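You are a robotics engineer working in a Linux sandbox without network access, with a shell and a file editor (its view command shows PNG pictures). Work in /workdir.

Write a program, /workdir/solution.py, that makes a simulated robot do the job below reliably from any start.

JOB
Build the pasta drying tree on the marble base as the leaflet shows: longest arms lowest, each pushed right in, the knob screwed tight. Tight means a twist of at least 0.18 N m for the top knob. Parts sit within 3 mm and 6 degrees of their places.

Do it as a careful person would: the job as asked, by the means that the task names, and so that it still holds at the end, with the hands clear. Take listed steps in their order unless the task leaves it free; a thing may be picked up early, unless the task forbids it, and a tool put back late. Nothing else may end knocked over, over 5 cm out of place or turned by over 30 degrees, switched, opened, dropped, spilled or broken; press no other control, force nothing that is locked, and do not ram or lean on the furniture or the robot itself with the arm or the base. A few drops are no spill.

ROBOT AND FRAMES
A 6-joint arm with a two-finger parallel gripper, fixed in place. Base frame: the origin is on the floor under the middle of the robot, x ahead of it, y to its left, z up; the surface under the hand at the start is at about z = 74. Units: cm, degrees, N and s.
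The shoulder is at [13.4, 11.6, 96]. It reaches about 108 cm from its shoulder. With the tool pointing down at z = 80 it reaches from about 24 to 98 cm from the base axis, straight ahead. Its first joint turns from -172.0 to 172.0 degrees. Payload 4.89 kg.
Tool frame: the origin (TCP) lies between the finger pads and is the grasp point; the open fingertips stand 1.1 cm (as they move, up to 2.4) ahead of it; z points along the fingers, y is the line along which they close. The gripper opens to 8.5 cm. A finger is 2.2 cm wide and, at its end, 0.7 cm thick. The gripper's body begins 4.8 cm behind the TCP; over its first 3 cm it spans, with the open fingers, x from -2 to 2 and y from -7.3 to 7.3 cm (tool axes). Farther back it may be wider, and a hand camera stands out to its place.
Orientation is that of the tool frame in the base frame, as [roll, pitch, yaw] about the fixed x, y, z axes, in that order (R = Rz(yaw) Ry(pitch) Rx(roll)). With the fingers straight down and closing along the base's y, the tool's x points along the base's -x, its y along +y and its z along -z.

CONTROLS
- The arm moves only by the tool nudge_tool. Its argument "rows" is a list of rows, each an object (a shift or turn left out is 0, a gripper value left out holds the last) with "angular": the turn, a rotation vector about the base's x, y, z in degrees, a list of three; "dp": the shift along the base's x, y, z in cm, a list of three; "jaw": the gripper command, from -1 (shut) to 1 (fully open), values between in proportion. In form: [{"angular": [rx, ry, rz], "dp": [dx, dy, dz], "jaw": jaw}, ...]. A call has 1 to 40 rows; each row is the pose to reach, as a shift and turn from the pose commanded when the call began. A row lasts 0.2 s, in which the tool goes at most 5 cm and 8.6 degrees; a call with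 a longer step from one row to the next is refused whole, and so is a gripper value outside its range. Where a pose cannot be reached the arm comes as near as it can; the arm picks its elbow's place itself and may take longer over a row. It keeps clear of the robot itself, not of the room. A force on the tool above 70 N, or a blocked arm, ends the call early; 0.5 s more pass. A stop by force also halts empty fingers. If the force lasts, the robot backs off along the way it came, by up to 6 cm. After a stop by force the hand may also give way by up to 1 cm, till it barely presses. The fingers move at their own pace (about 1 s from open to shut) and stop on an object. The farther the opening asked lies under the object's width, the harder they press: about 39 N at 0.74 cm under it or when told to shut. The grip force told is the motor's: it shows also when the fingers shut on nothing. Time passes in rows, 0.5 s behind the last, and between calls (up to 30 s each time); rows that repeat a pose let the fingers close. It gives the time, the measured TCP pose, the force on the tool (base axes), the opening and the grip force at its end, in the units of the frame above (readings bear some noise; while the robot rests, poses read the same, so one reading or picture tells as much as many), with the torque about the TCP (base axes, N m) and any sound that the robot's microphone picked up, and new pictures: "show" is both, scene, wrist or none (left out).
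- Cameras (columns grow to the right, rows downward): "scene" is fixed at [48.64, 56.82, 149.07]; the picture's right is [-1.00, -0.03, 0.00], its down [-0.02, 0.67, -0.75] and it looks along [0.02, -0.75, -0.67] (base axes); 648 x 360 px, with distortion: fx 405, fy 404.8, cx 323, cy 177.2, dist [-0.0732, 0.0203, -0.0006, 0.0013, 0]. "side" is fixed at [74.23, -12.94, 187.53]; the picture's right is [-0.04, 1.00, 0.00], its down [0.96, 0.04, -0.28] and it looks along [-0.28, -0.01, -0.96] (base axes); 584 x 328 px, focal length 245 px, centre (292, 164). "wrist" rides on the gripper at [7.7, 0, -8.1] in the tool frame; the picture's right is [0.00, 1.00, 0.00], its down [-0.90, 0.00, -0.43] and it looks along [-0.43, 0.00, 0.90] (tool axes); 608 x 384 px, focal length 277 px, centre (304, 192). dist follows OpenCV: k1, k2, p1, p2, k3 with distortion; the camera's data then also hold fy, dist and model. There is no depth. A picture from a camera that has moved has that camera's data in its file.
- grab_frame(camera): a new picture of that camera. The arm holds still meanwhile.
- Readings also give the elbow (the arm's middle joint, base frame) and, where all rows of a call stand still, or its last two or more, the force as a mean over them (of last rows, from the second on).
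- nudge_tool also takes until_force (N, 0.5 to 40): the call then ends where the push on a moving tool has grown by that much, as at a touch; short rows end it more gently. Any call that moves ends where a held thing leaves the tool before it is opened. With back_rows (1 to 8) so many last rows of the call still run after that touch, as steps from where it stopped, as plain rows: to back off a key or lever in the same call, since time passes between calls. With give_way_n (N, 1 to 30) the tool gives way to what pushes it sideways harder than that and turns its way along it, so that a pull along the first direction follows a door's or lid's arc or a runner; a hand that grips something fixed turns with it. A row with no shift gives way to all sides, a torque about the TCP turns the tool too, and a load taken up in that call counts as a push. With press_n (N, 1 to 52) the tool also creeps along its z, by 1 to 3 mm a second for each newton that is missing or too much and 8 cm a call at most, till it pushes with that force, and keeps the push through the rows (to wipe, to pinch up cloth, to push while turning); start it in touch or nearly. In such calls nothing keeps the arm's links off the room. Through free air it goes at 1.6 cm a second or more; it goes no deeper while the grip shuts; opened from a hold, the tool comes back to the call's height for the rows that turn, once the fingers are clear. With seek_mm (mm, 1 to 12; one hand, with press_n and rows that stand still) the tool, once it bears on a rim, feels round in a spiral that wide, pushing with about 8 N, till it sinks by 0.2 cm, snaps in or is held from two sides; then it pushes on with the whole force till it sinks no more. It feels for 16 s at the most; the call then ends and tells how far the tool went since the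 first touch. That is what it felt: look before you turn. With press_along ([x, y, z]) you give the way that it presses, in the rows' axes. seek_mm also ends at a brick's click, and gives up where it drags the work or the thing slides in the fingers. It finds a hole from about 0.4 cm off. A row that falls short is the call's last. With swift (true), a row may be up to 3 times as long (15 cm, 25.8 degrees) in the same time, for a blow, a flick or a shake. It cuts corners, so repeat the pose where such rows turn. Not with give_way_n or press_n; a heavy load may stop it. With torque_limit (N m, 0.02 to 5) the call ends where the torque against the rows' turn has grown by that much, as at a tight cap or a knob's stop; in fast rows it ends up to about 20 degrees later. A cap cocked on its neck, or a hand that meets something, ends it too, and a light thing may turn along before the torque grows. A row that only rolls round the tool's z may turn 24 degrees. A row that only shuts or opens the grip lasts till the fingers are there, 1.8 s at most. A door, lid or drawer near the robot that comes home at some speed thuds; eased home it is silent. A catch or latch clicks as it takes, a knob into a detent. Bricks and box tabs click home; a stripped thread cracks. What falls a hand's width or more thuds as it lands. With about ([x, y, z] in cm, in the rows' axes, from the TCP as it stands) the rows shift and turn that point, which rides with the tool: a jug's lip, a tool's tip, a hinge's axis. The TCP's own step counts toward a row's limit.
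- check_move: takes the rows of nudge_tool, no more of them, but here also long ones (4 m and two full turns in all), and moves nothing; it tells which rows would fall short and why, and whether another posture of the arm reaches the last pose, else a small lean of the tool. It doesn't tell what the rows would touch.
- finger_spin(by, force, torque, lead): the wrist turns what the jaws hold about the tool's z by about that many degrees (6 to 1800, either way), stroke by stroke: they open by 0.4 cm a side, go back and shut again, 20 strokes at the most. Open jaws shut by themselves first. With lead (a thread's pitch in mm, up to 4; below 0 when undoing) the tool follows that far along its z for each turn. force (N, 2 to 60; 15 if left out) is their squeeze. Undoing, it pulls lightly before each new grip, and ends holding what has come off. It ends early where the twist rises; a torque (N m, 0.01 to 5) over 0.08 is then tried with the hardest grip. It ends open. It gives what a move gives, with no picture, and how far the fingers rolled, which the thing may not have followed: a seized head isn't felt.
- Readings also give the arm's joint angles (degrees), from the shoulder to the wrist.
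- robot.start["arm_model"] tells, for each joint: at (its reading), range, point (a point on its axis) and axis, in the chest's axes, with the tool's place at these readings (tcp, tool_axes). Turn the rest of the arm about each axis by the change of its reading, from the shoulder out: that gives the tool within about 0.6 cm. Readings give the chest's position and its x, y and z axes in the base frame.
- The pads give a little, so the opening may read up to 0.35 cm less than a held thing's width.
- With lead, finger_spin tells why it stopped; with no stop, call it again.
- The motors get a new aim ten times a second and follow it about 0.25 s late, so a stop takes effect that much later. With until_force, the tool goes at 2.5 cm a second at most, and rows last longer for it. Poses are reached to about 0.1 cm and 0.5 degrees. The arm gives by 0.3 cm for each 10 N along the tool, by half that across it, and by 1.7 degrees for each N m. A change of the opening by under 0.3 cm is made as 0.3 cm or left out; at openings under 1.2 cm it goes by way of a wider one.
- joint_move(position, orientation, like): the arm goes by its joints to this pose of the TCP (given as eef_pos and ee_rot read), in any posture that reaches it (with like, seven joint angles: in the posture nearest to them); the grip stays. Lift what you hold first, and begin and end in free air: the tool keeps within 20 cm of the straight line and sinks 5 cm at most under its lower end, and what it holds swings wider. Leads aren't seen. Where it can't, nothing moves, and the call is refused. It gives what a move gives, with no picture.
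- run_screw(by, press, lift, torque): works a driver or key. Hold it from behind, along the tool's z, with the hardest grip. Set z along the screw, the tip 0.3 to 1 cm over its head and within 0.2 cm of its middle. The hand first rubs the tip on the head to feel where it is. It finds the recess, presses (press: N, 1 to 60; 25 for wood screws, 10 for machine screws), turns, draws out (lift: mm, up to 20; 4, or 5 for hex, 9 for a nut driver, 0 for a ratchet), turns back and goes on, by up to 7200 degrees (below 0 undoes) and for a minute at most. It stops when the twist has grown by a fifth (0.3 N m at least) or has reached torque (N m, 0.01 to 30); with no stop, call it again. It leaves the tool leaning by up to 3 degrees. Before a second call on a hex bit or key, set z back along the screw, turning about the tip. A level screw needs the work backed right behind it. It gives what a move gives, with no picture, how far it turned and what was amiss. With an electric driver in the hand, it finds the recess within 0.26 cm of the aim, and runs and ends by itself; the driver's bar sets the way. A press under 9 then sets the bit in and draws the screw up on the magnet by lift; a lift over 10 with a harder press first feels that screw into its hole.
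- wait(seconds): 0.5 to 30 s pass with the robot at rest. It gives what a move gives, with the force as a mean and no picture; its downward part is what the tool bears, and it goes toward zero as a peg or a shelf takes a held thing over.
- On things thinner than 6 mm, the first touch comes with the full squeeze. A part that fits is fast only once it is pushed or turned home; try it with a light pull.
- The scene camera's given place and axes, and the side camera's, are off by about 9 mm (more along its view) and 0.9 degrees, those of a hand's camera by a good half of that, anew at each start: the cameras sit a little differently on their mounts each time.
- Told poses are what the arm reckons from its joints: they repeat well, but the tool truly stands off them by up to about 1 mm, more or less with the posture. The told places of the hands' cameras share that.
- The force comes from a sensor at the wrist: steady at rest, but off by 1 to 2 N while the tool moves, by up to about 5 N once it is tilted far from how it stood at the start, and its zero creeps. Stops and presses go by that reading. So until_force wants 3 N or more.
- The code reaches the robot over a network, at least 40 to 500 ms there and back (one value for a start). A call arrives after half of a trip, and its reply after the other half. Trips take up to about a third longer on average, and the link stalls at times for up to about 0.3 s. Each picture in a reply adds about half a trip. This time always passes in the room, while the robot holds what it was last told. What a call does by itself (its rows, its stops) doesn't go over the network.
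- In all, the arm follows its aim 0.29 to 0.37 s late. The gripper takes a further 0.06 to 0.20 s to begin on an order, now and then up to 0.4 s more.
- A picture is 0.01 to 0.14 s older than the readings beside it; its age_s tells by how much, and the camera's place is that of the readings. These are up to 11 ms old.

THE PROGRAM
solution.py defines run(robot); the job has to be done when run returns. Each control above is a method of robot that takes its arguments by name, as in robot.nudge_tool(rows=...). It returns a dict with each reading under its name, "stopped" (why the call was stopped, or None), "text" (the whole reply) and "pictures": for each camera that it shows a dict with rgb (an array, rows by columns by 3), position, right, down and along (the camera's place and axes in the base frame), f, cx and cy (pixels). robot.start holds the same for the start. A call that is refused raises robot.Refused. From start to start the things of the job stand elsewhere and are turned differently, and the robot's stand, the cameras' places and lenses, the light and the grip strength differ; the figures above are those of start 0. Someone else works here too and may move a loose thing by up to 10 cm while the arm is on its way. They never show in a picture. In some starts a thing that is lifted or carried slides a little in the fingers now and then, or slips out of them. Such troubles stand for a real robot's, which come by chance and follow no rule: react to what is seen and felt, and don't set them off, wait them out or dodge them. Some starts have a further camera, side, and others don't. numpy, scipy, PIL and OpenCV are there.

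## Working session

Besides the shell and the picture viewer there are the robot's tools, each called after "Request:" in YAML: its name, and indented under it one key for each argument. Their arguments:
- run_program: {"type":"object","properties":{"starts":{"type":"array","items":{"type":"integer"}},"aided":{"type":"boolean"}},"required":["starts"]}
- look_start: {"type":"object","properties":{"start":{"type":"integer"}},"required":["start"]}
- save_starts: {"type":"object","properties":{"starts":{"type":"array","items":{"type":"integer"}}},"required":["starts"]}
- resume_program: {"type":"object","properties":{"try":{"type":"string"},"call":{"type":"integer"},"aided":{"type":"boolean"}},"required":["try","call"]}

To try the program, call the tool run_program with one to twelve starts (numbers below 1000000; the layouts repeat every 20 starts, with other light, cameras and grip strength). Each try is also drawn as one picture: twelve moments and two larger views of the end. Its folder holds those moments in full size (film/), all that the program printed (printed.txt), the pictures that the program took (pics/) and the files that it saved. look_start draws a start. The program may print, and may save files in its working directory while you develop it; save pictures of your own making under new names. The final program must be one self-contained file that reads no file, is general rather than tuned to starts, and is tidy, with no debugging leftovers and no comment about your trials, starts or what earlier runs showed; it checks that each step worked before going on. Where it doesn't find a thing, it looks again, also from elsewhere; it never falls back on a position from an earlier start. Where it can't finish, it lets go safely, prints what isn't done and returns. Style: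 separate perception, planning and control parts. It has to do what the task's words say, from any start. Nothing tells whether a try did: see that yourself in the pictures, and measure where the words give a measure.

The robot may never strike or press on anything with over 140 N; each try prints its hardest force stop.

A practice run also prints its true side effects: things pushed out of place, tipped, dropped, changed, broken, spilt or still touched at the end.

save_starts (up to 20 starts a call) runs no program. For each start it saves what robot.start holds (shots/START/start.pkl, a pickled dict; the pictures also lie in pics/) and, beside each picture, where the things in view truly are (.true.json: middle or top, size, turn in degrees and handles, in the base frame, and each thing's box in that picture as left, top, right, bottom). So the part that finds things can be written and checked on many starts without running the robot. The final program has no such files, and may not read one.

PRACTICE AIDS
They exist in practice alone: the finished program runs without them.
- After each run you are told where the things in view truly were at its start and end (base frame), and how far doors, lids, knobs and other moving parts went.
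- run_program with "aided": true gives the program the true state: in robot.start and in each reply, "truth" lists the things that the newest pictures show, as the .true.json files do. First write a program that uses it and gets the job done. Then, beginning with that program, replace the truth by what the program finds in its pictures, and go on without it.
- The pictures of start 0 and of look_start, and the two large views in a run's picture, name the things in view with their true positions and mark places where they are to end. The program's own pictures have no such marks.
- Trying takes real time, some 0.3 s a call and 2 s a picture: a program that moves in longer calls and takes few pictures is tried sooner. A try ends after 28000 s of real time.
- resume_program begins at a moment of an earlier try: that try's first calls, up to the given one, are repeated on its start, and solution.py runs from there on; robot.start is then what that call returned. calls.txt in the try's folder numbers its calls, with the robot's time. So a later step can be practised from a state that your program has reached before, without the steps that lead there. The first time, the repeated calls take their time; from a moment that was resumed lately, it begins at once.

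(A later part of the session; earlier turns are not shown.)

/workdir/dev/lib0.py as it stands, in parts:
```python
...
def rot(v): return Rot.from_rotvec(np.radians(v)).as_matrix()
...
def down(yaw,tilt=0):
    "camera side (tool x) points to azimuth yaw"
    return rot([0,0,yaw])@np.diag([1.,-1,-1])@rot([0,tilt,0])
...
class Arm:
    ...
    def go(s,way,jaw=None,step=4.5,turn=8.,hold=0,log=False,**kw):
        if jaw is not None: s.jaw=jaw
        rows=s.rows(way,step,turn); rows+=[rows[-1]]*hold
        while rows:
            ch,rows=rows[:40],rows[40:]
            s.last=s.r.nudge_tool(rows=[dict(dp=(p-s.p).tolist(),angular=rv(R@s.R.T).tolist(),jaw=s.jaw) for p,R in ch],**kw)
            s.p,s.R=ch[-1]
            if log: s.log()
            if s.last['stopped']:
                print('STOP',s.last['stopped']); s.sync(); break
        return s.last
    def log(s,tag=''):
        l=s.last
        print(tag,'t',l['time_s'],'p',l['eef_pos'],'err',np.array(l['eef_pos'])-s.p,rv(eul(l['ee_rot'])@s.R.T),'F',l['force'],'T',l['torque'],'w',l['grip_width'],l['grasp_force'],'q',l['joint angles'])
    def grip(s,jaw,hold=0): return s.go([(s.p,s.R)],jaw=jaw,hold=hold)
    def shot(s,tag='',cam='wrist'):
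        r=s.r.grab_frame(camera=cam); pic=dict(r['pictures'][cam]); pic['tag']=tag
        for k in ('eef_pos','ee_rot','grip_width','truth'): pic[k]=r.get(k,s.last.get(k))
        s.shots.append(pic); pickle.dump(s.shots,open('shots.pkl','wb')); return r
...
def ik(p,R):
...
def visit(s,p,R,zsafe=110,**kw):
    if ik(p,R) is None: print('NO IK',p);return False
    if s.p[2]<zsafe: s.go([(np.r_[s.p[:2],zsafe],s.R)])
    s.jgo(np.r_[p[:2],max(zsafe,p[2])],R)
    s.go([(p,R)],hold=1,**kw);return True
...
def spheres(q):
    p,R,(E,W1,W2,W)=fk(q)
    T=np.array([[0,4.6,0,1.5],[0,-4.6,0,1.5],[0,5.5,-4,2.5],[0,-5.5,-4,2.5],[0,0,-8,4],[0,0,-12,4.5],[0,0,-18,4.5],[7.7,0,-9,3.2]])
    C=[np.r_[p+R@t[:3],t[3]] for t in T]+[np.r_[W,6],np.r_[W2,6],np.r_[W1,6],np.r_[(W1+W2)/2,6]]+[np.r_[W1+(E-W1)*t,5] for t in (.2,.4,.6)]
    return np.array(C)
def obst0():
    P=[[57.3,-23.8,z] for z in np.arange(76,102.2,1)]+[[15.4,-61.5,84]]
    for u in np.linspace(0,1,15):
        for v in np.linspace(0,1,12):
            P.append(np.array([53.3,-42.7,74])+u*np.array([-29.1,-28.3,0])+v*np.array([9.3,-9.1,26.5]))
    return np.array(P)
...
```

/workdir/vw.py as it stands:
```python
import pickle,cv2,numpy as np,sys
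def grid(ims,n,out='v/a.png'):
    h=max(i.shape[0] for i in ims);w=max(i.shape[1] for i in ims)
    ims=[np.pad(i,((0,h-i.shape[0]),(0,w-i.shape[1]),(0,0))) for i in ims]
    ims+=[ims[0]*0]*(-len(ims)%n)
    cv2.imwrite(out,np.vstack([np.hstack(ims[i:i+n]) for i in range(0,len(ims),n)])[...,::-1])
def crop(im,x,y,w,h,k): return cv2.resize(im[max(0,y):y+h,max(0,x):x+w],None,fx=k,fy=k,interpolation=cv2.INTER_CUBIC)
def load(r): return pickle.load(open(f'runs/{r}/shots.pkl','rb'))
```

View /workdir/v/a.png

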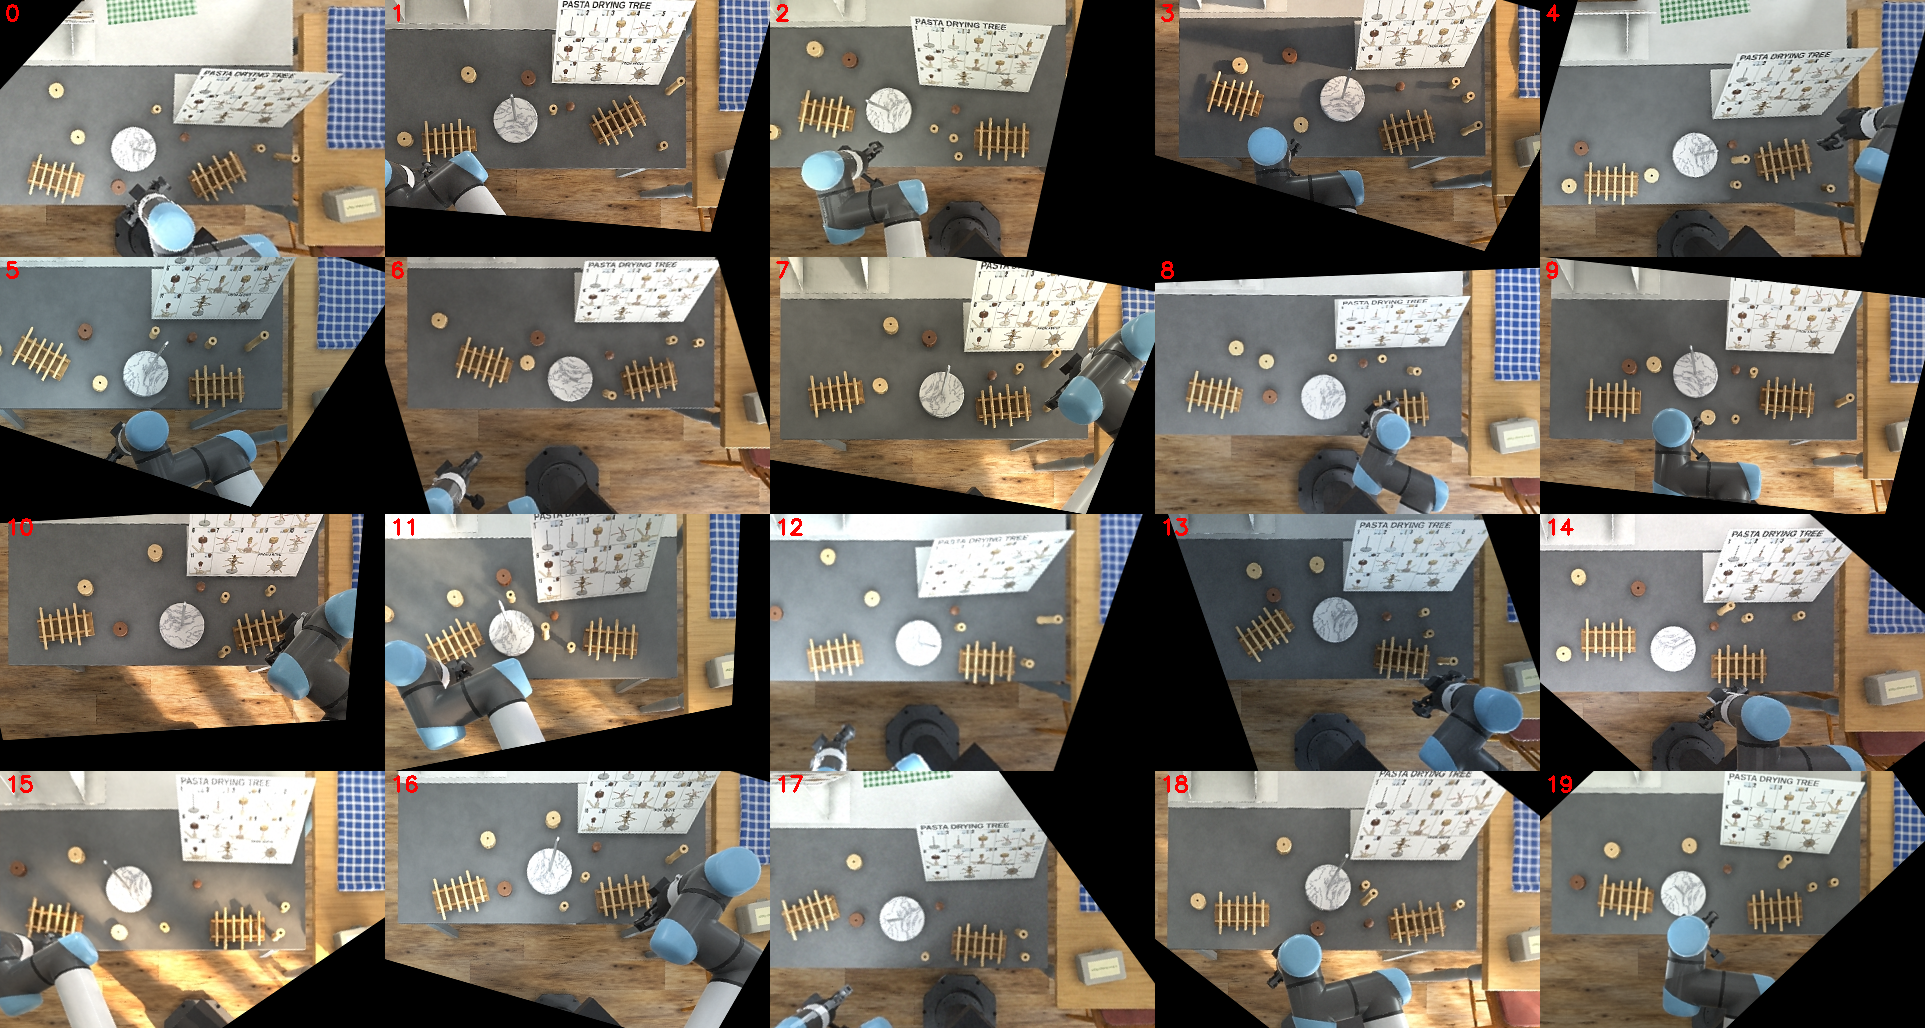

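```bash
cd /workdir; python3 - <<'E'
exec(open('dev/lib0.py').read())
for n,c,z in (('ls',[15.4,-61.5],82.5),('hub',[75.7,-11.9],76.6),('rod',[57.3,-23.8],84),('rodtop',[57.3,-23.8],112)):
    o=[]
    for y in range(1,360,15):
        R=down(y,60);p=np.r_[c,z];q=ik(p,R)
        if q is None: continue
        C=spheres(q);P=obst0()[28:] if 'rod' in n else np.r_[obst0()[:27],obst0()[28:]]
        o.append((y,round(float((np.linalg.norm(C[:,None,:3]-P,axis=2)-C[:,3:]).min())),round(float((C[8:,2]-74).min()))))
    print(n,o)
z=np.array([-0.0214, 0.6662, -0.7455]);x=np.array([-0.9995, -0.0321, 0.0]);R=np.c_[x,np.cross(z,x),z]
print(ik(np.array([48.64,56.82,149.07])+35*np.array([0.0239, -0.7451, -0.6666])+6*z,R))
E
```

```text
ls [(1, 11, 21), (16, 10, 21), (31, 10, 21), (46, 9, 21), (61, 8, 21), (76, 8, 21), (91, 8, 21), (106, 5, 21), (121, -1, 21), (136, -4, 21), (151, -3, 21), (166, -1, 21), (181, 2, 21), (196, 6, 21), (211, 8, 16), (226, 9, 14), (241, 10, 12), (256, 10, 12), (286, 12, 12), (301, 13, 13), (316, 14, 15), (331, 13, 19), (346, 12, 21)]
hub [(1, 6, 6), (16, 0, 7), (31, -5, 9), (46, -1, 13), (61, -5, 15), (76, 2, 15), (91, 5, 15), (106, 3, 15), (121, -1, 15), (211, 11, 15), (226, 13, 15), (241, 15, 15), (256, 16, 15), (271, 16, 13), (286, 14, 9), (301, 12, 7), (316, 10, 6), (331, 8, 6)]
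rod [(1, 14, 16), (16, 13, 19), (31, 13, 22), (46, 13, 22), (61, 8, 22), (76, 4, 22), (91, 0, 22), (106, 1, 22), (121, 3, 22), (136, 2, 22), (151, 5, 22), (166, 10, 22), (181, 15, 22), (196, 16, 22), (211, 17, 22), (226, 17, 22), (241, 19, 22), (256, 20, 21), (271, 20, 17), (286, 18, 15), (301, 17, 14), (331, 16, 14), (346, 15, 14)]
rodtop [(1, 25, 44), (16, 24, 47), (31, 23, 50), (46, 23, 50), (61, 23, 50), (76, 21, 50), (91, 19, 50), (106, 19, 50), (121, 20, 50), (136, 23, 50), (151, 23, 50), (166, 23, 50), (181, 24, 50), (196, 25, 50), (211, 25, 50), (226, 26, 50), (241, 27, 50), (256, 28, 49), (271, 29, 45), (286, 29, 43), (301, 28, 42), (331, 26, 42), (346, 25, 42)]
[ 6.656 -4.648 94.347 93.992 48.38   6.449]
```

```bash
cd /workdir; cat > dev/e3.py <<'E'
def hdir(y): return np.array([np.cos(np.radians(y)),np.sin(np.radians(y)),0])
def run(robot):
    a=Arm(robot)
    z=np.array([-0.0214, 0.6662, -0.7455]);x=np.array([-0.9995, -0.0321, 0.0]);R=np.c_[x,np.cross(z,x),z]
    p=np.array([48.64,56.82,149.07])+35*np.array([0.0239, -0.7451, -0.6666])+7*z
    a.visit(p,R); a.shot('hand','scene')
    a.go([(p,R@rot([0,0,90]))]); a.shot('hand','scene')
    a.grip(-.7,4); a.shot('hand','scene');a.log()
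    a.go([(p,R@rot([0,0,-90]))]); a.shot('hand','scene')
    a.jaw=1
    rod=np.array([57.3,-23.8,0])
    # long sleeve
    R=down(256,60);p=np.array([15.4,-61.5,82.6])-hdir(256)*.8
    a.visit(p-hdir(256)*4+[0,0,3],R,zsafe=113);a.shot('pre')
    a.go([(p,R)],hold=1,log=True);a.grip(-1);a.log('grip');a.shot('held')
    a.go([(p+[0,0,3],R)],log=True)
    g=rod-hdir(256)*.8+[0,0,102.1+8.6+1]
    a.visit(g,R,zsafe=115,log=True);a.shot('above')
    a.go([(g-[0,0,4],R)],step=.3,until_force=5,log=True);a.shot('on')
    a.go([(np.r_[g[:2],83.5],R)],step=.5,until_force=5,log=True);a.shot('down')
    print(a.last['text'])
    a.grip(0.3);a.log();a.go([(a.p-hdir(256)*6+[0,0,3],R)],jaw=1,log=True);a.shot('left')
E
cat dev/lib0.py dev/e3.py > solution.py
```

```text
(no output)
```

Request:
run_program:
  starts: [0]
  aided: true

```text
start 0: the program ran to its end; ended at 62 s after 29 calls; force stops 0; side effects: none; picture: runs/005_start0/film.png
truly, at the start (base frame, cm): marble base middle [57.3, -23.8, 88.0], turned -136.0 degrees; long sleeve middle [15.4, -61.5, 79.0], turned -179.0 degrees; pale hub middle [75.7, -11.9, 75.2], turned 151.0 degrees; long arm middle [77.2, 9.7, 76.1], turned -60.0 degrees; long arm middle [28.3, -35.0, 76.1], turned -18.0 degrees; long arm middle [66.1, 3.3, 76.1], turned -60.0 degrees; long arm middle [26.3, -41.1, 76.1], turned -18.0 degrees; short sleeve middle [23.6, -58.0, 75.8], turned 81.0 degrees; dark hub middle [51.0, -9.3, 75.2], turned -33.0 degrees; medium arm middle [71.6, 6.5, 76.1], turned -60.0 degrees; medium arm middle [24.3, -47.1, 76.1], turned -18.0 degrees; medium arm middle [29.4, -32.0, 76.1], turned -18.0 degrees; medium arm middle [68.9, 4.9, 76.1], turned -60.0 degrees; short sleeve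 middle [62.0, -40.6, 75.8], turned 151.0 degrees; pale hub middle [94.3, -18.7, 75.2], turned -37.0 degrees; short arm middle [63.3, 1.7, 76.1], turned -60.0 degrees
truly, at the end (base frame, cm): marble base middle [57.3, -23.8, 88.0], turned -136.0 degrees; long sleeve middle [57.3, -23.7, 81.4], turned 174.0 degrees; pale hub middle [75.7, -11.9, 75.2], turned 151.0 degrees; long arm middle [77.2, 9.7, 76.1], turned -60.0 degrees; long arm middle [28.3, -35.0, 76.1], turned -18.0 degrees; long arm middle [66.1, 3.3, 76.1], turned -60.0 degrees; long arm middle [26.3, -41.1, 76.1], turned -18.0 degrees; short sleeve middle [23.6, -58.0, 75.8], turned 81.0 degrees; dark hub middle [51.0, -9.3, 75.2], turned -33.0 degrees; medium arm middle [71.6, 6.5, 76.1], turned -60.0 degrees; medium arm middle [24.3, -47.1, 76.1], turned -18.0 degrees; medium arm middle [29.4, -32.0, 76.1], turned -18.0 degrees; medium arm middle [68.9, 4.9, 76.1], turned -60.0 degrees; short sleeve middle [62.0, -40.6, 75.8], turned 151.0 degrees; pale hub middle [94.3, -18.7, 75.2], turned -37.0 degrees; short arm middle [63.3, 1.7, 76.1], turned -60.0 degrees
1 ] [ 0.005 -0.149 -0.073] F [3.0, -2.7, 0.0] T [0.4, 0.28, 0.32] w 1.27 0.1 q [7.4, -4.3, 0.0, 95.3, 96.1, 48.5, 97.5]
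 t 30.9 p [15.57, -60.76, 82.55] err [-0.024 -0.036 -0.05 ] [ 0. -0. -0.] F [-2.1, 3.3, -0.1] T [-0.45, -0.2, 0.23] w 8.53 0.0 q [-88.2, 47.0, 0.0, 126.2, 232.2, 103.6, -172.0]
grip t 33.0 p [15.57, -60.75, 82.54] err [-0.024 -0.026 -0.06 ] [-0.012 -0.049  0.087] F [-2.0, 3.1, -0.3] T [-0.46, -0.19, 0.22] w 2.73 38.6 q [-88.2, 47.0, 0.0, 126.2, 232.3, 103.6, -172.0]
 t 34.4 p [15.57, -60.66, 85.59] err [-0.024  0.064 -0.01 ] [ 0.097 -0.024 -0.   ] F [-2.0, 2.9, -1.6] T [-0.56, -0.15, 0.18] w 2.73 39.3 q [-88.3, 41.8, 0.0, 127.5, 228.3, 103.6, -172.0]
 t 42.1 p [57.53, -23.02, 111.7] err [0.036 0.004 0.   ] [-0.05   0.218  0.153] F [-2.1, 3.0, -0.6] T [-0.44, -0.19, 0.22] w 2.73 39.1 q [-16.4, 11.8, 0.0, 100.0, 115.9, 150.0, -95.0]
 t 46.1 p [57.54, -23.04, 107.68] err [ 0.046 -0.016 -0.02 ] [-0.073  0.121  0.127] F [-2.4, 3.0, -0.5] T [-0.42, -0.22, 0.27] w 2.73 39.1 q [-16.4, 14.1, 0.0, 103.5, 121.9, 150.0, -95.0]
 t 55.4 p [57.53, -23.01, 87.95] err [0.036 0.014 0.005] [-0.085  0.072  0.113] F [-1.9, 2.9, -0.2] T [-0.4, -0.19, 0.19] w 2.73 38.3 q [-16.4, 32.8, 0.0, 113.0, 150.1, 150.0, -94.9]
 t 57.9 p [57.51, -22.92, 84.89] err [0.016 0.104 1.39 ] [-0.073  0.121  0.127] F [-2.1, 5.1, -2.0] T [-0.47, -0.18, 0.21] w 2.35 39.1 q [-16.3, 36.6, 0.0, 113.2, 153.9, 150.0, -94.8]
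STOP stopped in row 8: the force on the tool changed by as much as was asked; the commanded pose now lies on the row's line, as far along as the tool got
time_s: 57.9
eef_pos: [57.51, -22.92, 84.89]
ee_rot: [179.8, -60.1, -103.7]
force: [-2.1, 5.1, -2.0]
torque: [-0.47, -0.18, 0.21]
grip_width: 2.35
grasp_force: 39.1
joint angles: [-16.3, 36.6, 0.0, 113.2, 153.9, 150.0, -94.8]
elbow: [30.5, -6.39, 130.09]
joints allow a turn about the tool's z of: [270.0, -80.0]
chest position: [-0.0, 0.0, 96.01]
chest axes: [[1.0, 0.0, 0.0], [0.0, 1.0, 0.0], [0.0, 0.0, 1.0]]
stopped in row 8: the force on the tool changed by as much as was asked; the commanded pose now lies on the row's line, as far along as the tool got
 t 59.9 p [57.54, -23.03, 84.88] err [ 0.03 -0.11 -0.01] [-0.012 -0.048 -0.013] F [-2.5, 3.2, -0.2] T [-0.45, -0.22, 0.27] w 5.53 0.1 q [-16.4, 36.6, 0.0, 113.2, 154.0, 150.0, -95.0]
 t 61.3 p [58.97, -17.16, 87.95] err [ 0.008 -0.062  0.06 ] [ 0.012  0.049 -0.187] F [-2.5, 2.7, -0.8] T [-0.47, -0.22, 0.23] w 8.53 0.1 q [-10.2, 31.9, 0.0, 109.9, 135.0, 149.7, -82.2]
```

```bash
cd /workdir; python3 -c "
from vw import *
S=load('005_start0');R=[s['rgb'] for s in S]
g=lambda im:(255*(im/255.)**.6).astype(np.uint8)
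grid([g(crop(R[0],173,40,300,260,3)),g(crop(R[2],173,40,300,260,3))],2);grid(R[4:],3,'v/b.png');print(S[0]['eef_pos'],S[0]['ee_rot'])"
```

```text
[49.36, 35.36, 120.55] [138.5, 0.1, -178.3]
```

View /workdir/v/a.png

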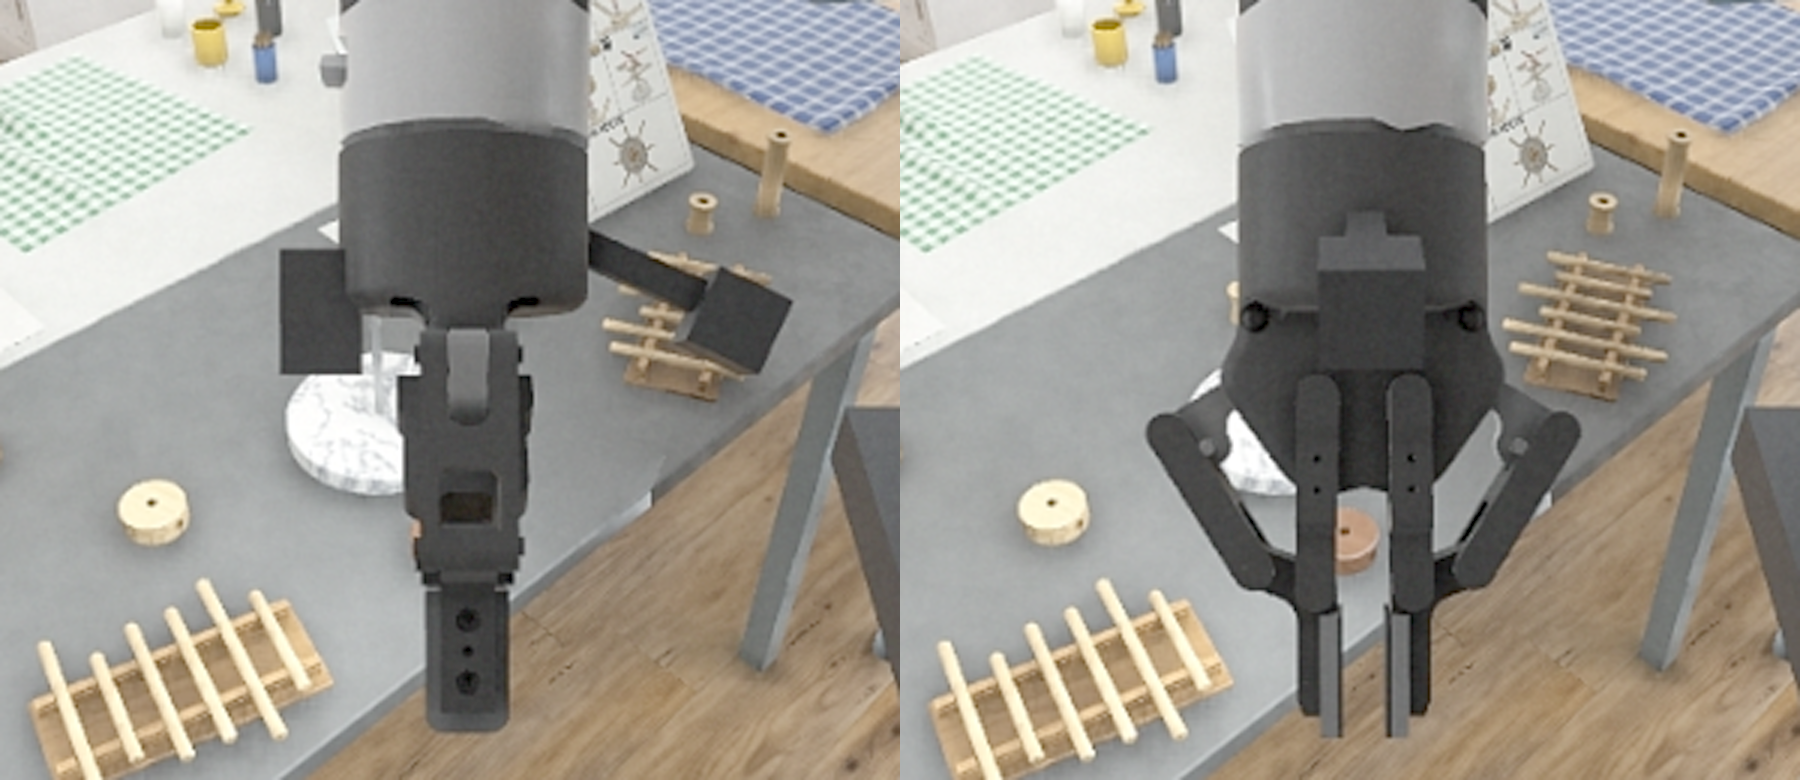

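View /workdir/v/b.png

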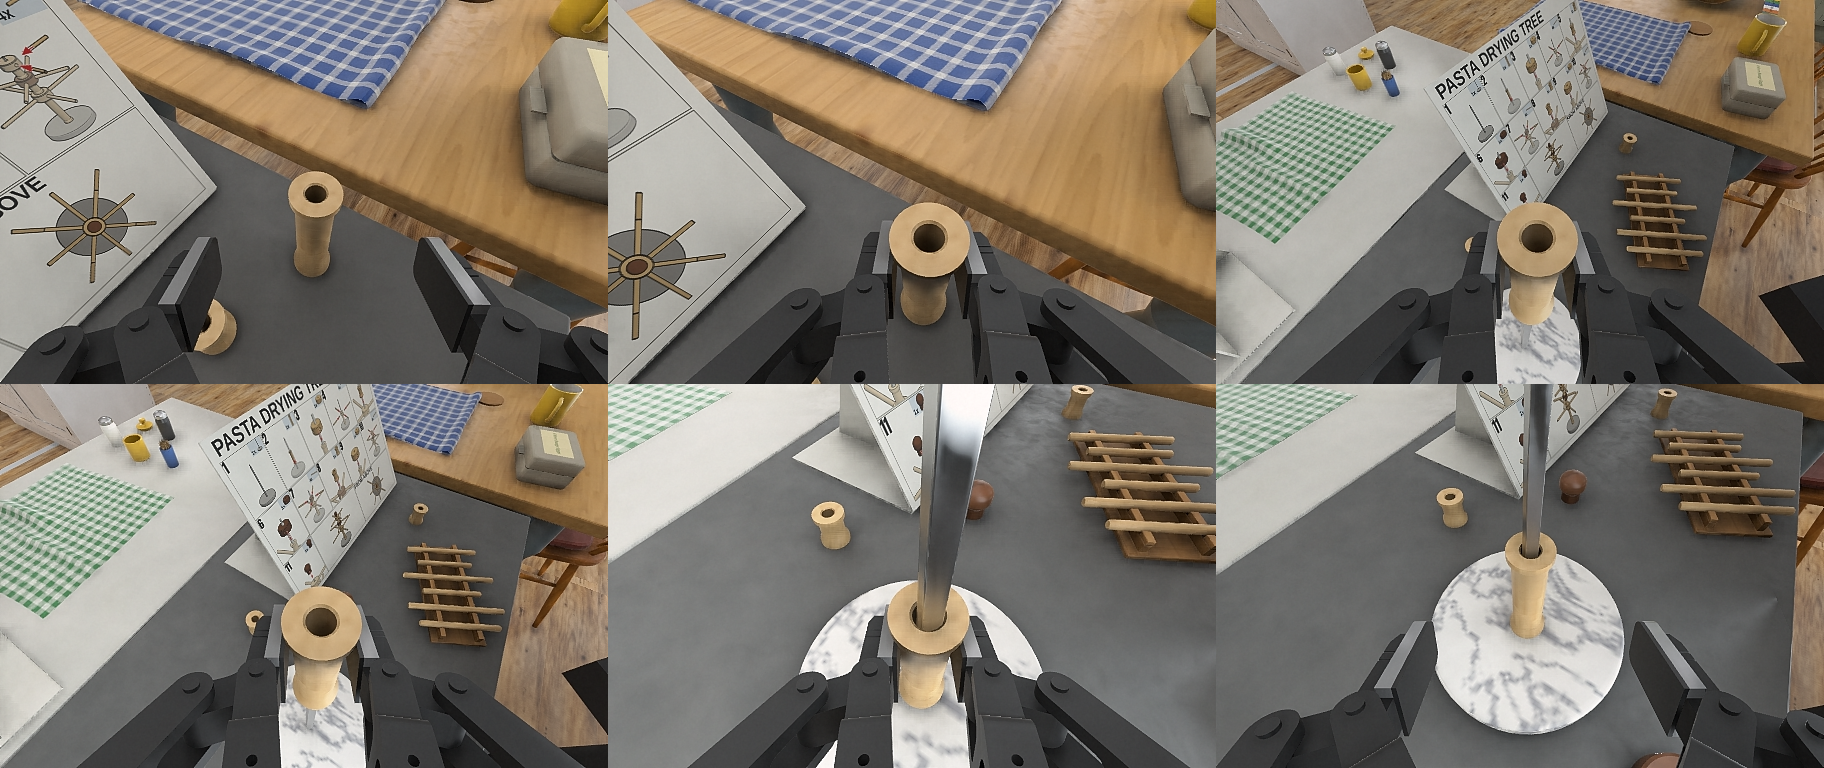

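```bash
cd /workdir; cat >> dev/lib0.py <<'E'
def hdir(y): return np.array([np.cos(np.radians(y)),np.sin(np.radians(y)),0])
def tru(r,name,near=None):
    T=[t for t in (r.get('truth') or []) if name in t['name']]
    if near is not None: T=sorted(T,key=lambda t:np.linalg.norm(np.array(t['centre'])-near))[:1]
    return [(t['name'],t['centre'],t['yaw'],t['tilt'],t['foot_top_z']) for t in T]
def slog(s,tag=''):
    l=s.last
    print(tag,'t',l['time_s'],'p',l['eef_pos'],'e',np.round(np.array(l['eef_pos'])-s.p,2),'F',l['force'],'T',l['torque'],'w',l['grip_width'],'|',(l['stopped'] or '')[:60], *[x for x in l['text'].split('\n') if 'sound' in x or 'hear' in x or 'click' in x])
Arm.log=slog
E
sed -i "s/print('STOP',s.last\['stopped'\]); s.sync(); break/s.sync(); break/" dev/lib0.py
cat > dev/e4.py <<'E'
def run(robot):
    a=Arm(robot)
    rod=np.array([57.3,-23.8,0])
    R=down(241,60);p=np.array([75.7,-11.9,76.3])-hdir(241)*.8
    a.go([(a.p-hdir(256)*3+[0,0,12],a.R)])
    a.visit(p+[0,0,5],R,zsafe=108);a.shot('pre')
    a.go([(p,R)],hold=1,log=True);a.grip(-1);a.log('grip');a.shot('held')
    a.go([(p+[0,0,3],R)],log=True)
    def at(dx,dy,dyaw,z):
        y=269+dyaw;return rod-hdir(y)*.8+[dx,dy,z+2.3],down(y,60)
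    a.visit(*at(0,0,0,102.6),zsafe=110,log=True);a.shot('above')
    for dx,dy,dyaw in ((0,0,0),(.1,0,0),(-.1,0,0),(0,.1,0),(0,-.1,0),(0,0,3),(0,0,-3),(0,0,6),(0,0,-6),(.2,0,0),(-.2,0,0),(0,.2,0),(0,-.2,0),(0,0,12),(.3,0,0),(0,-.3,0)):
        a.go([at(dx,dy,dyaw,102.6)],hold=1);f0=np.array(a.last['force'])
        a.go([at(dx,dy,dyaw,98.5)],step=.15,until_force=5)
        print((dx,dy,dyaw),'bottom',round(a.last['eef_pos'][2]-2.3,2),'dF',np.array(a.last['force'])-f0,a.last['torque'],bool(a.last['stopped']))
        a.go([at(dx,dy,dyaw,102.6)],step=1)
    r=a.shot('end');print(tru(r,'base'),tru(r,'pale',a.p))
E
cat dev/lib0.py dev/e4.py > solution.py
```

```text
(no output)
```

Request:
resume_program:
  try: "005_start0"
  call: 29
  aided: true

```text
start 0: the program ran to its end; ended at 188 s after 62 calls; force stops 0; side effects: wh pt hub0 is still touched; picture: runs/006_start0/film.png
truly, at the start (base frame, cm): marble base middle [57.3, -23.8, 88.0], turned -136.0 degrees; long sleeve middle [15.4, -61.5, 79.0], turned -179.0 degrees; pale hub middle [75.7, -11.9, 75.2], turned 151.0 degrees; long arm middle [77.2, 9.7, 76.1], turned -60.0 degrees; long arm middle [28.3, -35.0, 76.1], turned -18.0 degrees; long arm middle [66.1, 3.3, 76.1], turned -60.0 degrees; long arm middle [26.3, -41.1, 76.1], turned -18.0 degrees; short sleeve middle [23.6, -58.0, 75.8], turned 81.0 degrees; dark hub middle [51.0, -9.3, 75.2], turned -33.0 degrees; medium arm middle [71.6, 6.5, 76.1], turned -60.0 degrees; medium arm middle [24.3, -47.1, 76.1], turned -18.0 degrees; medium arm middle [29.4, -32.0, 76.1], turned -18.0 degrees; medium arm middle [68.9, 4.9, 76.1], turned -60.0 degrees; short sleeve middle [62.0, -40.6, 75.8], turned 151.0 degrees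; pale hub middle [94.3, -18.7, 75.2], turned -37.0 degrees; short arm middle [63.3, 1.7, 76.1], turned -60.0 degrees
truly, at the end (base frame, cm): marble base middle [57.3, -23.8, 88.0], turned -136.0 degrees; long sleeve middle [57.3, -23.7, 81.4], turned 174.0 degrees; pale hub middle [57.3, -24.1, 103.8], turned 179.0 degrees; long arm middle [77.2, 9.7, 76.1], turned -60.0 degrees; long arm middle [28.3, -35.0, 76.1], turned -18.0 degrees; long arm middle [66.1, 3.3, 76.1], turned -60.0 degrees; long arm middle [26.3, -41.1, 76.1], turned -18.0 degrees; short sleeve middle [23.6, -58.0, 75.8], turned 81.0 degrees; dark hub middle [51.0, -9.3, 75.2], turned -33.0 degrees; medium arm middle [71.6, 6.5, 76.1], turned -60.0 degrees; medium arm middle [24.3, -47.1, 76.1], turned -18.0 degrees; medium arm middle [29.4, -32.0, 76.1], turned -18.0 degrees; medium arm middle [68.9, 4.9, 76.1], turned -60.0 degrees; short sleeve middle [62.0, -40.6, 75.8], turned 151.0 degrees; pale hub middle [94.3, -18.7, 75.2], turned -37.0 degrees; short arm middle [63.3, 1.7, 76.1], turned -60.0 degrees
 t 70.3 p [76.08, -11.28, 76.3] e [-0.01 -0.08  0.  ] F [-1.6, 2.9, -0.2] T [-0.38, -0.2, 0.23] w 8.53 | 
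grip t 72.8 p [76.09, -11.27, 76.32] e [ 0.   -0.07  0.02] F [-1.3, 2.9, 0.0] T [-0.36, -0.18, 0.19] w 5.55 | 
 t 74.3 p [76.07, -11.29, 79.32] e [-0.02 -0.09  0.02] F [-1.3, 2.8, -1.2] T [-0.47, -0.13, 0.17] w 5.55 | 
 t 80.2 p [57.35, -23.02, 104.91] e [ 0.04 -0.02  0.01] F [-2.8, 3.7, -0.9] T [-0.53, -0.22, 0.23] w 5.55 | 
(0, 0, 0) bottom 98.51 dF [-0.3 -0.2  0.4] [-0.45, -0.21, 0.22] False
(0.1, 0, 0) bottom 100.51 dF [-1.7  0.5  0.1] [-0.48, -0.17, 0.17] True
(-0.1, 0, 0) bottom 100.47 dF [-0.1 -0.8  0.5] [-0.53, -0.19, 0.19] True
(0, 0.1, 0) bottom 101.9 dF [ 0.2 -0.1 -0.2] [-0.57, -0.21, 0.21] True
(0, -0.1, 0) bottom 98.56 dF [-0.2 -0.4  0.8] [-0.47, -0.23, 0.22] False
(0, 0, 3) bottom 100.51 dF [ 0.6 -2.7  1.5] [-0.52, -0.23, 0.21] True
(0, 0, -3) bottom 101.92 dF [-0.3 -0.7  0.5] [-0.53, -0.26, 0.27] True
(0, 0, 6) bottom 100.58 dF [ 0.7 -2.3  0.7] [-0.55, -0.23, 0.17] True
(0, 0, -6) bottom 100.53 dF [ 0.  -1.8 -0.1] [-0.52, -0.24, 0.28] True
(0.2, 0, 0) bottom 101.96 dF [-0.2 -0.3  0.9] [-0.48, -0.21, 0.22] True
(-0.2, 0, 0) bottom 100.55 dF [ 0.8 -0.5  1.5] [-0.47, -0.27, 0.26] True
(0, 0.2, 0) bottom 102.0 dF [ 1.  -0.4  1.6] [-0.5, -0.2, 0.2] True
(0, -0.2, 0) bottom 98.52 dF [-0.2  0.3  0.2] [-0.51, -0.23, 0.24] False
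(0, 0, 12) bottom 100.7 dF [ 0.1 -0.8  0.9] [-0.57, -0.22, 0.13] True
(0.3, 0, 0) bottom 101.98 dF [-3.  -0.1  1.6] [-0.47, -0.19, 0.25] True
(0, -0.3, 0) bottom 101.92 dF [-0.4  1.7 -0.6] [-0.43, -0.23, 0.23] True
[('marble base', [57.3, -23.8, 88.0], -136.0, 0, [74.0, 102.1])] [('pale hub', [57.3, -24.1, 103.8], 179.0, 0, [102.6, 105.0])]
```

```bash
cd /workdir; cat > dev/e5.py <<'E'
def run(robot):
    a=Arm(robot);a.jaw=-1
    rod=np.array([57.3,-23.9,0])
    def at(dx,dy,dyaw,z):
        y=269+dyaw;return rod-hdir(y)*.8+[dx,dy,z+2.3],down(y,60)
    a.go([at(0,0,0,102.6)],hold=1)
    a.go([at(0,0,0,99.5)],step=.2,until_force=5,log=True)
    a.go([at(0,0,0,85.9)],step=.5,until_force=6,log=True);a.shot('down')
    a.grip(1);a.go([(a.p-hdir(269)*6+[0,0,4],a.R)],log=True);r=a.shot('left');print(tru(r,'base'),tru(r,'pale',a.p))
    c=np.array([66.1,3.3,76.05]);R=down(300,45);p=c-hdir(300)*1.0+[0,0,1.5]
    a.jaw=2.4/8.53*2-1
    a.visit(p+[0,0,4],R,zsafe=108);a.shot('pre')
    a.go([(p,R)],step=.5,until_force=5,log=True);a.grip(-1);a.log('grip');a.shot('held')
    tip=R.T@(c+hdir(300)*8-p)
    a.go([(p+[0,0,4],R)],log=True)
    R=down(269,45-6.5);d=R@np.array([np.cos(np.pi/4),0,np.sin(np.pi/4)]);print(d)
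    m=rod+[0,0,87.62]-hdir(269)*2.8
    def pose(s): return m+d*s-R@tip,R
    a.visit(*pose(-1.5),zsafe=108,log=True);r=a.shot('front');print(tru(r,'long arm',a.p))
    a.go([pose(-.3)],hold=1,log=True);a.shot('near')
    for s in np.arange(0,2.6,.2):
        a.go([pose(s)],hold=3);a.log(f'{s:.1f}')
        if np.linalg.norm(a.last['force'])>25: break
    r=a.shot('in');print(tru(r,'base'),tru(r,'pale',a.p),tru(r,'long arm',a.p))
    a.grip(-.3);a.log();a.go([(a.p-a.R[:,2]*5,a.R)],hold=2,log=True)
    r=a.shot('in');print(tru(r,'base'),tru(r,'pale',a.p),tru(r,'long arm',a.p))
E
cat dev/lib0.py dev/e5.py > solution.py; head -14 runs/006_start0/calls.txt | tail -3; sed -n 28,46p runs/006_start0/calls.txt | tr '\n' ';'
```

```text
12 29.1 s nudge_tool
13 29.3 s grab_frame
14 30.9 s nudge_tool
28 61.3 s nudge_tool;29 61.5 s grab_frame;30 63.1 s nudge_tool;31 64.4 s nudge_tool;32 66.1 s nudge_tool;33 68.4 s nudge_tool;34 68.6 s grab_frame;35 70.3 s nudge_tool;36 72.8 s nudge_tool;37 73.0 s grab_frame;38 74.3 s nudge_tool;39 76.6 s nudge_tool;40 78.7 s nudge_tool;41 80.2 s nudge_tool;42 80.4 s grab_frame;43 81.8 s nudge_tool;44 88.3 s nudge_tool;45 90.2 s nudge_tool;46 91.5 s nudge_tool;
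```

Request:
resume_program:
  try: "006_start0"
  call: 42
  aided: true

```text
start 0: the program ran to its end; ended at 141 s after 38 calls; force stops 0; side effects: none; picture: runs/007_start0/film.png
truly, at the start (base frame, cm): marble base middle [57.3, -23.8, 88.0], turned -136.0 degrees; long sleeve middle [15.4, -61.5, 79.0], turned -179.0 degrees; pale hub middle [75.7, -11.9, 75.2], turned 151.0 degrees; long arm middle [77.2, 9.7, 76.1], turned -60.0 degrees; long arm middle [28.3, -35.0, 76.1], turned -18.0 degrees; long arm middle [66.1, 3.3, 76.1], turned -60.0 degrees; long arm middle [26.3, -41.1, 76.1], turned -18.0 degrees; short sleeve middle [23.6, -58.0, 75.8], turned 81.0 degrees; dark hub middle [51.0, -9.3, 75.2], turned -33.0 degrees; medium arm middle [71.6, 6.5, 76.1], turned -60.0 degrees; medium arm middle [24.3, -47.1, 76.1], turned -18.0 degrees; medium arm middle [29.4, -32.0, 76.1], turned -18.0 degrees; medium arm middle [68.9, 4.9, 76.1], turned -60.0 degrees; short sleeve middle [62.0, -40.6, 75.8], turned 151.0 degrees; pale hub middle [94.3, -18.7, 75.2], turned -37.0 degrees; short arm middle [63.3, 1.7, 76.1], turned -60.0 degrees
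truly, at the end (base frame, cm): marble base middle [57.3, -23.8, 88.0], turned -137.0 degrees; long sleeve middle [57.3, -23.7, 81.4], turned 174.0 degrees; pale hub middle [57.3, -23.7, 87.6], turned 178.0 degrees; long arm middle [77.2, 9.7, 76.1], turned -60.0 degrees; long arm middle [28.3, -35.0, 76.1], turned -18.0 degrees; long arm middle [57.6, -14.9, 87.3], turned -91.0 degrees; long arm middle [26.3, -41.1, 76.1], turned -18.0 degrees; short sleeve middle [23.6, -58.0, 75.8], turned 81.0 degrees; dark hub middle [51.0, -9.3, 75.2], turned -33.0 degrees; medium arm middle [71.6, 6.5, 76.1], turned -60.0 degrees; medium arm middle [24.3, -47.1, 76.1], turned -18.0 degrees; medium arm middle [29.4, -32.0, 76.1], turned -18.0 degrees; medium arm middle [68.9, 4.9, 76.1], turned -60.0 degrees; short sleeve middle [62.0, -40.6, 75.8], turned 151.0 degrees; pale hub middle [94.3, -18.7, 75.2], turned -37.0 degrees; short arm middle [63.3, 1.7, 76.1], turned -60.0 degrees
 
grip t 104.7 p [65.62, 4.17, 77.56] e [0.02 0.   0.01] F [-2.7, 2.5, -0.1] T [-0.4, -0.23, 0.04] w 1.0 | 
 t 106.1 p [65.6, 4.14, 81.53] e [ 0.   -0.03 -0.02] F [-2.4, 2.8, -1.3] T [-0.53, -0.26, -0.01] w 1.0 | 
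[-0.017 -0.993 -0.113]
 t 112.0 p [57.49, -10.88, 90.24] e [-0.04 -0.04 -0.06] F [-1.8, 2.2, 0.0] T [-0.37, -0.21, 0.1] w 1.0 | 
[('long arm', [57.5, -11.7, 88.7], -91.0, 11, [87.2, 90.2])]
 t 113.7 p [57.52, -12.03, 90.18] e [0.01 0.   0.02] F [-1.9, 2.8, -0.4] T [-0.48, -0.2, 0.08] w 1.0 | 
0.0 t 115.7 p [57.55, -12.32, 90.06] e [ 0.05  0.01 -0.07] F [-2.1, 2.8, -0.1] T [-0.44, -0.23, 0.12] w 1.0 | 
0.2 t 117.4 p [57.53, -12.52, 90.09] e [ 0.03  0.01 -0.02] F [-2.2, 2.9, -0.1] T [-0.43, -0.24, 0.13] w 1.0 | 
0.4 t 119.1 p [57.55, -12.72, 90.06] e [ 0.05  0.01 -0.02] F [-2.2, 3.2, -0.4] T [-0.48, -0.24, 0.11] w 1.0 | 
0.6 t 120.8 p [57.46, -12.92, 90.05] e [-0.03  0.01 -0.01] F [-2.1, 3.0, -0.5] T [-0.45, -0.26, 0.15] w 1.0 | 
0.8 t 122.4 p [57.49, -13.02, 90.04] e [0.  0.1 0. ] F [-1.9, 6.6, -0.8] T [-0.44, -0.26, 0.13] w 1.0 | 
1.0 t 124.1 p [57.47, -13.16, 90.05] e [-0.01  0.16  0.03] F [-2.3, 8.7, -0.6] T [-0.39, -0.26, 0.13] w 1.0 | 
1.2 t 125.8 p [57.5, -13.32, 90.06] e [0.02 0.2  0.07] F [-2.5, 9.0, 1.1] T [-0.45, -0.24, 0.09] w 1.0 | 
1.4 t 127.5 p [57.52, -13.54, 90.02] e [0.04 0.18 0.05] F [-2.3, 8.6, 0.6] T [-0.42, -0.27, 0.14] w 1.0 | 
1.6 t 129.2 p [57.52, -13.73, 90.05] e [0.05 0.19 0.1 ] F [-2.2, 8.7, 1.3] T [-0.48, -0.24, 0.1] w 1.0 | 
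1.8 t 130.9 p [57.54, -13.94, 90.02] e [0.07 0.18 0.09] F [-2.7, 8.9, 1.3] T [-0.5, -0.26, 0.12] w 1.0 | 
2.0 t 132.6 p [57.54, -14.14, 89.99] e [0.07 0.18 0.09] F [-2.7, 9.0, 1.0] T [-0.54, -0.26, 0.12] w 1.0 | 
2.2 t 134.4 p [57.54, -14.31, 89.94] e [0.08 0.2  0.06] F [-2.8, 8.7, 0.9] T [-0.52, -0.27, 0.12] w 1.0 | 
2.4 t 136.1 p [57.54, -14.54, 89.93] e [0.08 0.17 0.07] F [-2.9, 8.9, 0.7] T [-0.56, -0.23, 0.07] w 1.0 | 
[('marble base', [57.3, -24.1, 88.2], -137.0, 2, [73.8, 102.5])] [('pale hub', [57.3, -24.2, 87.8], 178.0, 2, [86.4, 89.1])] [('long arm', [57.5, -15.3, 88.4], -91.0, 10, [87.2, 89.6])]
 t 138.6 p [57.54, -14.57, 89.9] e [0.08 0.14 0.04] F [-2.6, 3.1, -0.2] T [-0.48, -0.29, 0.15] w 2.95 | 
 t 140.3 p [57.53, -11.63, 93.79] e [ 0.02 -0.03  0.02] F [-2.3, 2.0, -0.8] T [-0.43, -0.27, 0.11] w 2.95 | 
[('marble base', [57.3, -23.8, 88.0], -137.0, 0, [74.0, 102.1])] [('pale hub', [57.3, -23.7, 87.6], 178.0, 0, [86.4, 88.8])] [('long arm', [57.6, -14.9, 87.3], -91.0, 11, [86.4, 88.2])]
```

```bash
cd /workdir; python3 -c "
from vw import *
S=load('007_start0');R=[s['rgb'] for s in S]
grid([R[i] for i in (0,2,3,4,6,7)],3)"; cat runs/007_start0/calls.txt | sed -n 50,66p | tr '\n' ';'; head -8 runs/007_start0/printed.txt
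```

```text
50 96.9 s nudge_tool;51 98.1 s nudge_tool;52 100.2 s nudge_tool;53 100.4 s grab_frame;54 103.0 s nudge_tool;55 104.7 s nudge_tool;56 104.9 s grab_frame;57 106.1 s nudge_tool;58 108.2 s nudge_tool;59 110.1 s nudge_tool;60 112.0 s nudge_tool;61 112.2 s grab_frame;62 113.7 s nudge_tool;63 113.9 s grab_frame;64 115.7 s nudge_tool;65 117.4 s nudge_tool;66 119.1 s nudge_tool; t 85.9 p [57.27, -23.08, 101.75] e [-0.04  0.02 -0.05] F [-2.6, 3.9, 0.1] T [-0.4, -0.22, 0.22] w 5.55 | 
 t 92.5 p [57.31, -23.08, 88.76] e [-0.    0.02  0.56] F [-2.2, 3.3, -0.1] T [-0.53, -0.21, 0.17] w 5.55 | stopped in row 28: the force on the tool changed by as much 
 t 95.4 p [57.34, -20.88, 90.16] e [-0.07 -3.8  -2.6 ] F [-2.3, 3.3, -1.4] T [-0.61, -0.19, 0.16] w 8.53 | 
[('marble base', [57.3, -23.8, 88.0], -136.0, 0, [74.0, 102.1])] [('pale hub', [57.3, -23.8, 87.6], 179.0, 0, [86.4, 88.8])]
 t 103.0 p [65.62, 4.17, 77.56] e [0.02 0.   0.01] F [-2.9, 2.7, 0.0] T [-0.41, -0.24, 0.05] w 2.4 | 
grip t 104.7 p [65.62, 4.17, 77.56] e [0.02 0.   0.01] F [-2.7, 2.5, -0.1] T [-0.4, -0.23, 0.04] w 1.0 | 
 t 106.1 p [65.6, 4.14, 81.53] e [ 0.   -0.03 -0.02] F [-2.4, 2.8, -1.3] T [-0.53, -0.26, -0.01] w 1.0 | 
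[-0.017 -0.993 -0.113]
```

View /workdir/v/a.png

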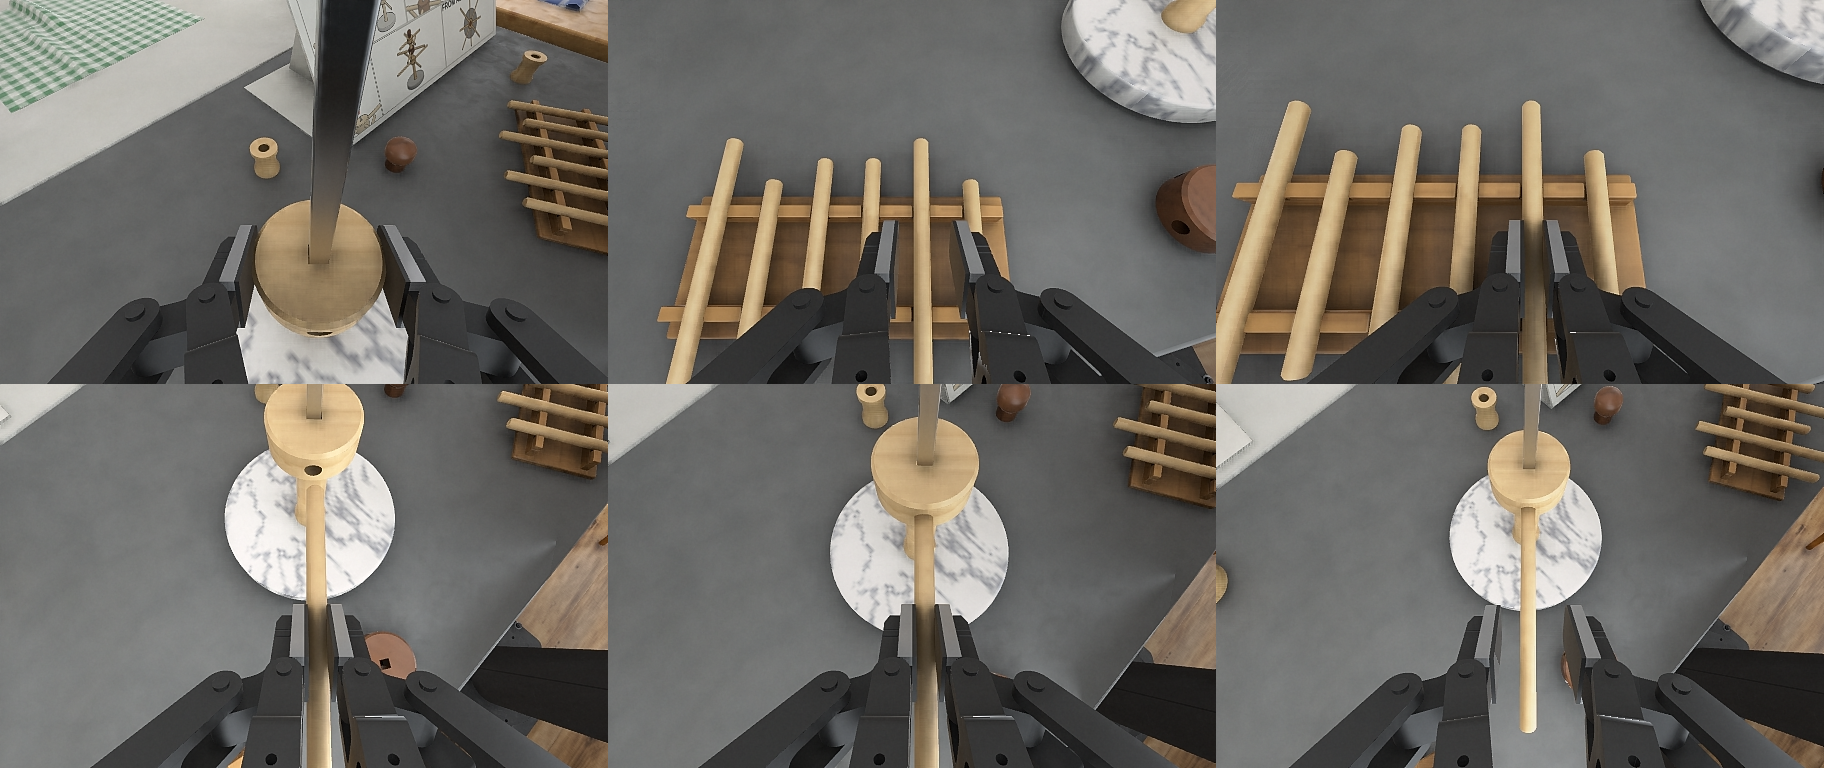

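```bash
cd /workdir; cat > dev/e6.py <<'E'
def run(robot):
    a=Arm(robot);a.jaw=-1
    rod=np.array([57.3,-23.9,0])
    c=np.array([66.1,3.3,76.05]);R=down(300,45);p=c-hdir(300)*1.0+[0,0,1.5]
    tip=R.T@(c+hdir(300)*8-p)
    R=down(269,45);d=hdir(269)
    m=rod+[0,0,87.62]-hdir(269)*2.8
    def pose(s): return m+d*s-R@tip,R
    a.go([pose(-1.5)],hold=2,log=True);r=a.shot('front');print(tru(r,'long arm',a.p))
    for s in (0,.4,.8,1.2,1.6,1.8,2.,2.2,2.4,2.6,2.8):
        a.go([pose(s)],hold=3,step=.2);a.log(f'{s:.1f}')
        r=a.shot('in');print('   ',tru(r,'base'),tru(r,'pale',a.p)[0][1],tru(r,'long arm',a.p)[0][1:])
        if np.linalg.norm(a.last['force'])>25: break
    a.go([pose(2.0)],hold=3,step=.2,log=True)
    a.grip(-.3);a.log();a.go([(a.p-a.R[:,2]*5,a.R)],hold=2,log=True)
    r=a.shot('in');print(tru(r,'base'),tru(r,'pale',a.p),tru(r,'long arm',a.p))
E
cat dev/lib0.py dev/e6.py > solution.py
```

```text
(no output)
```

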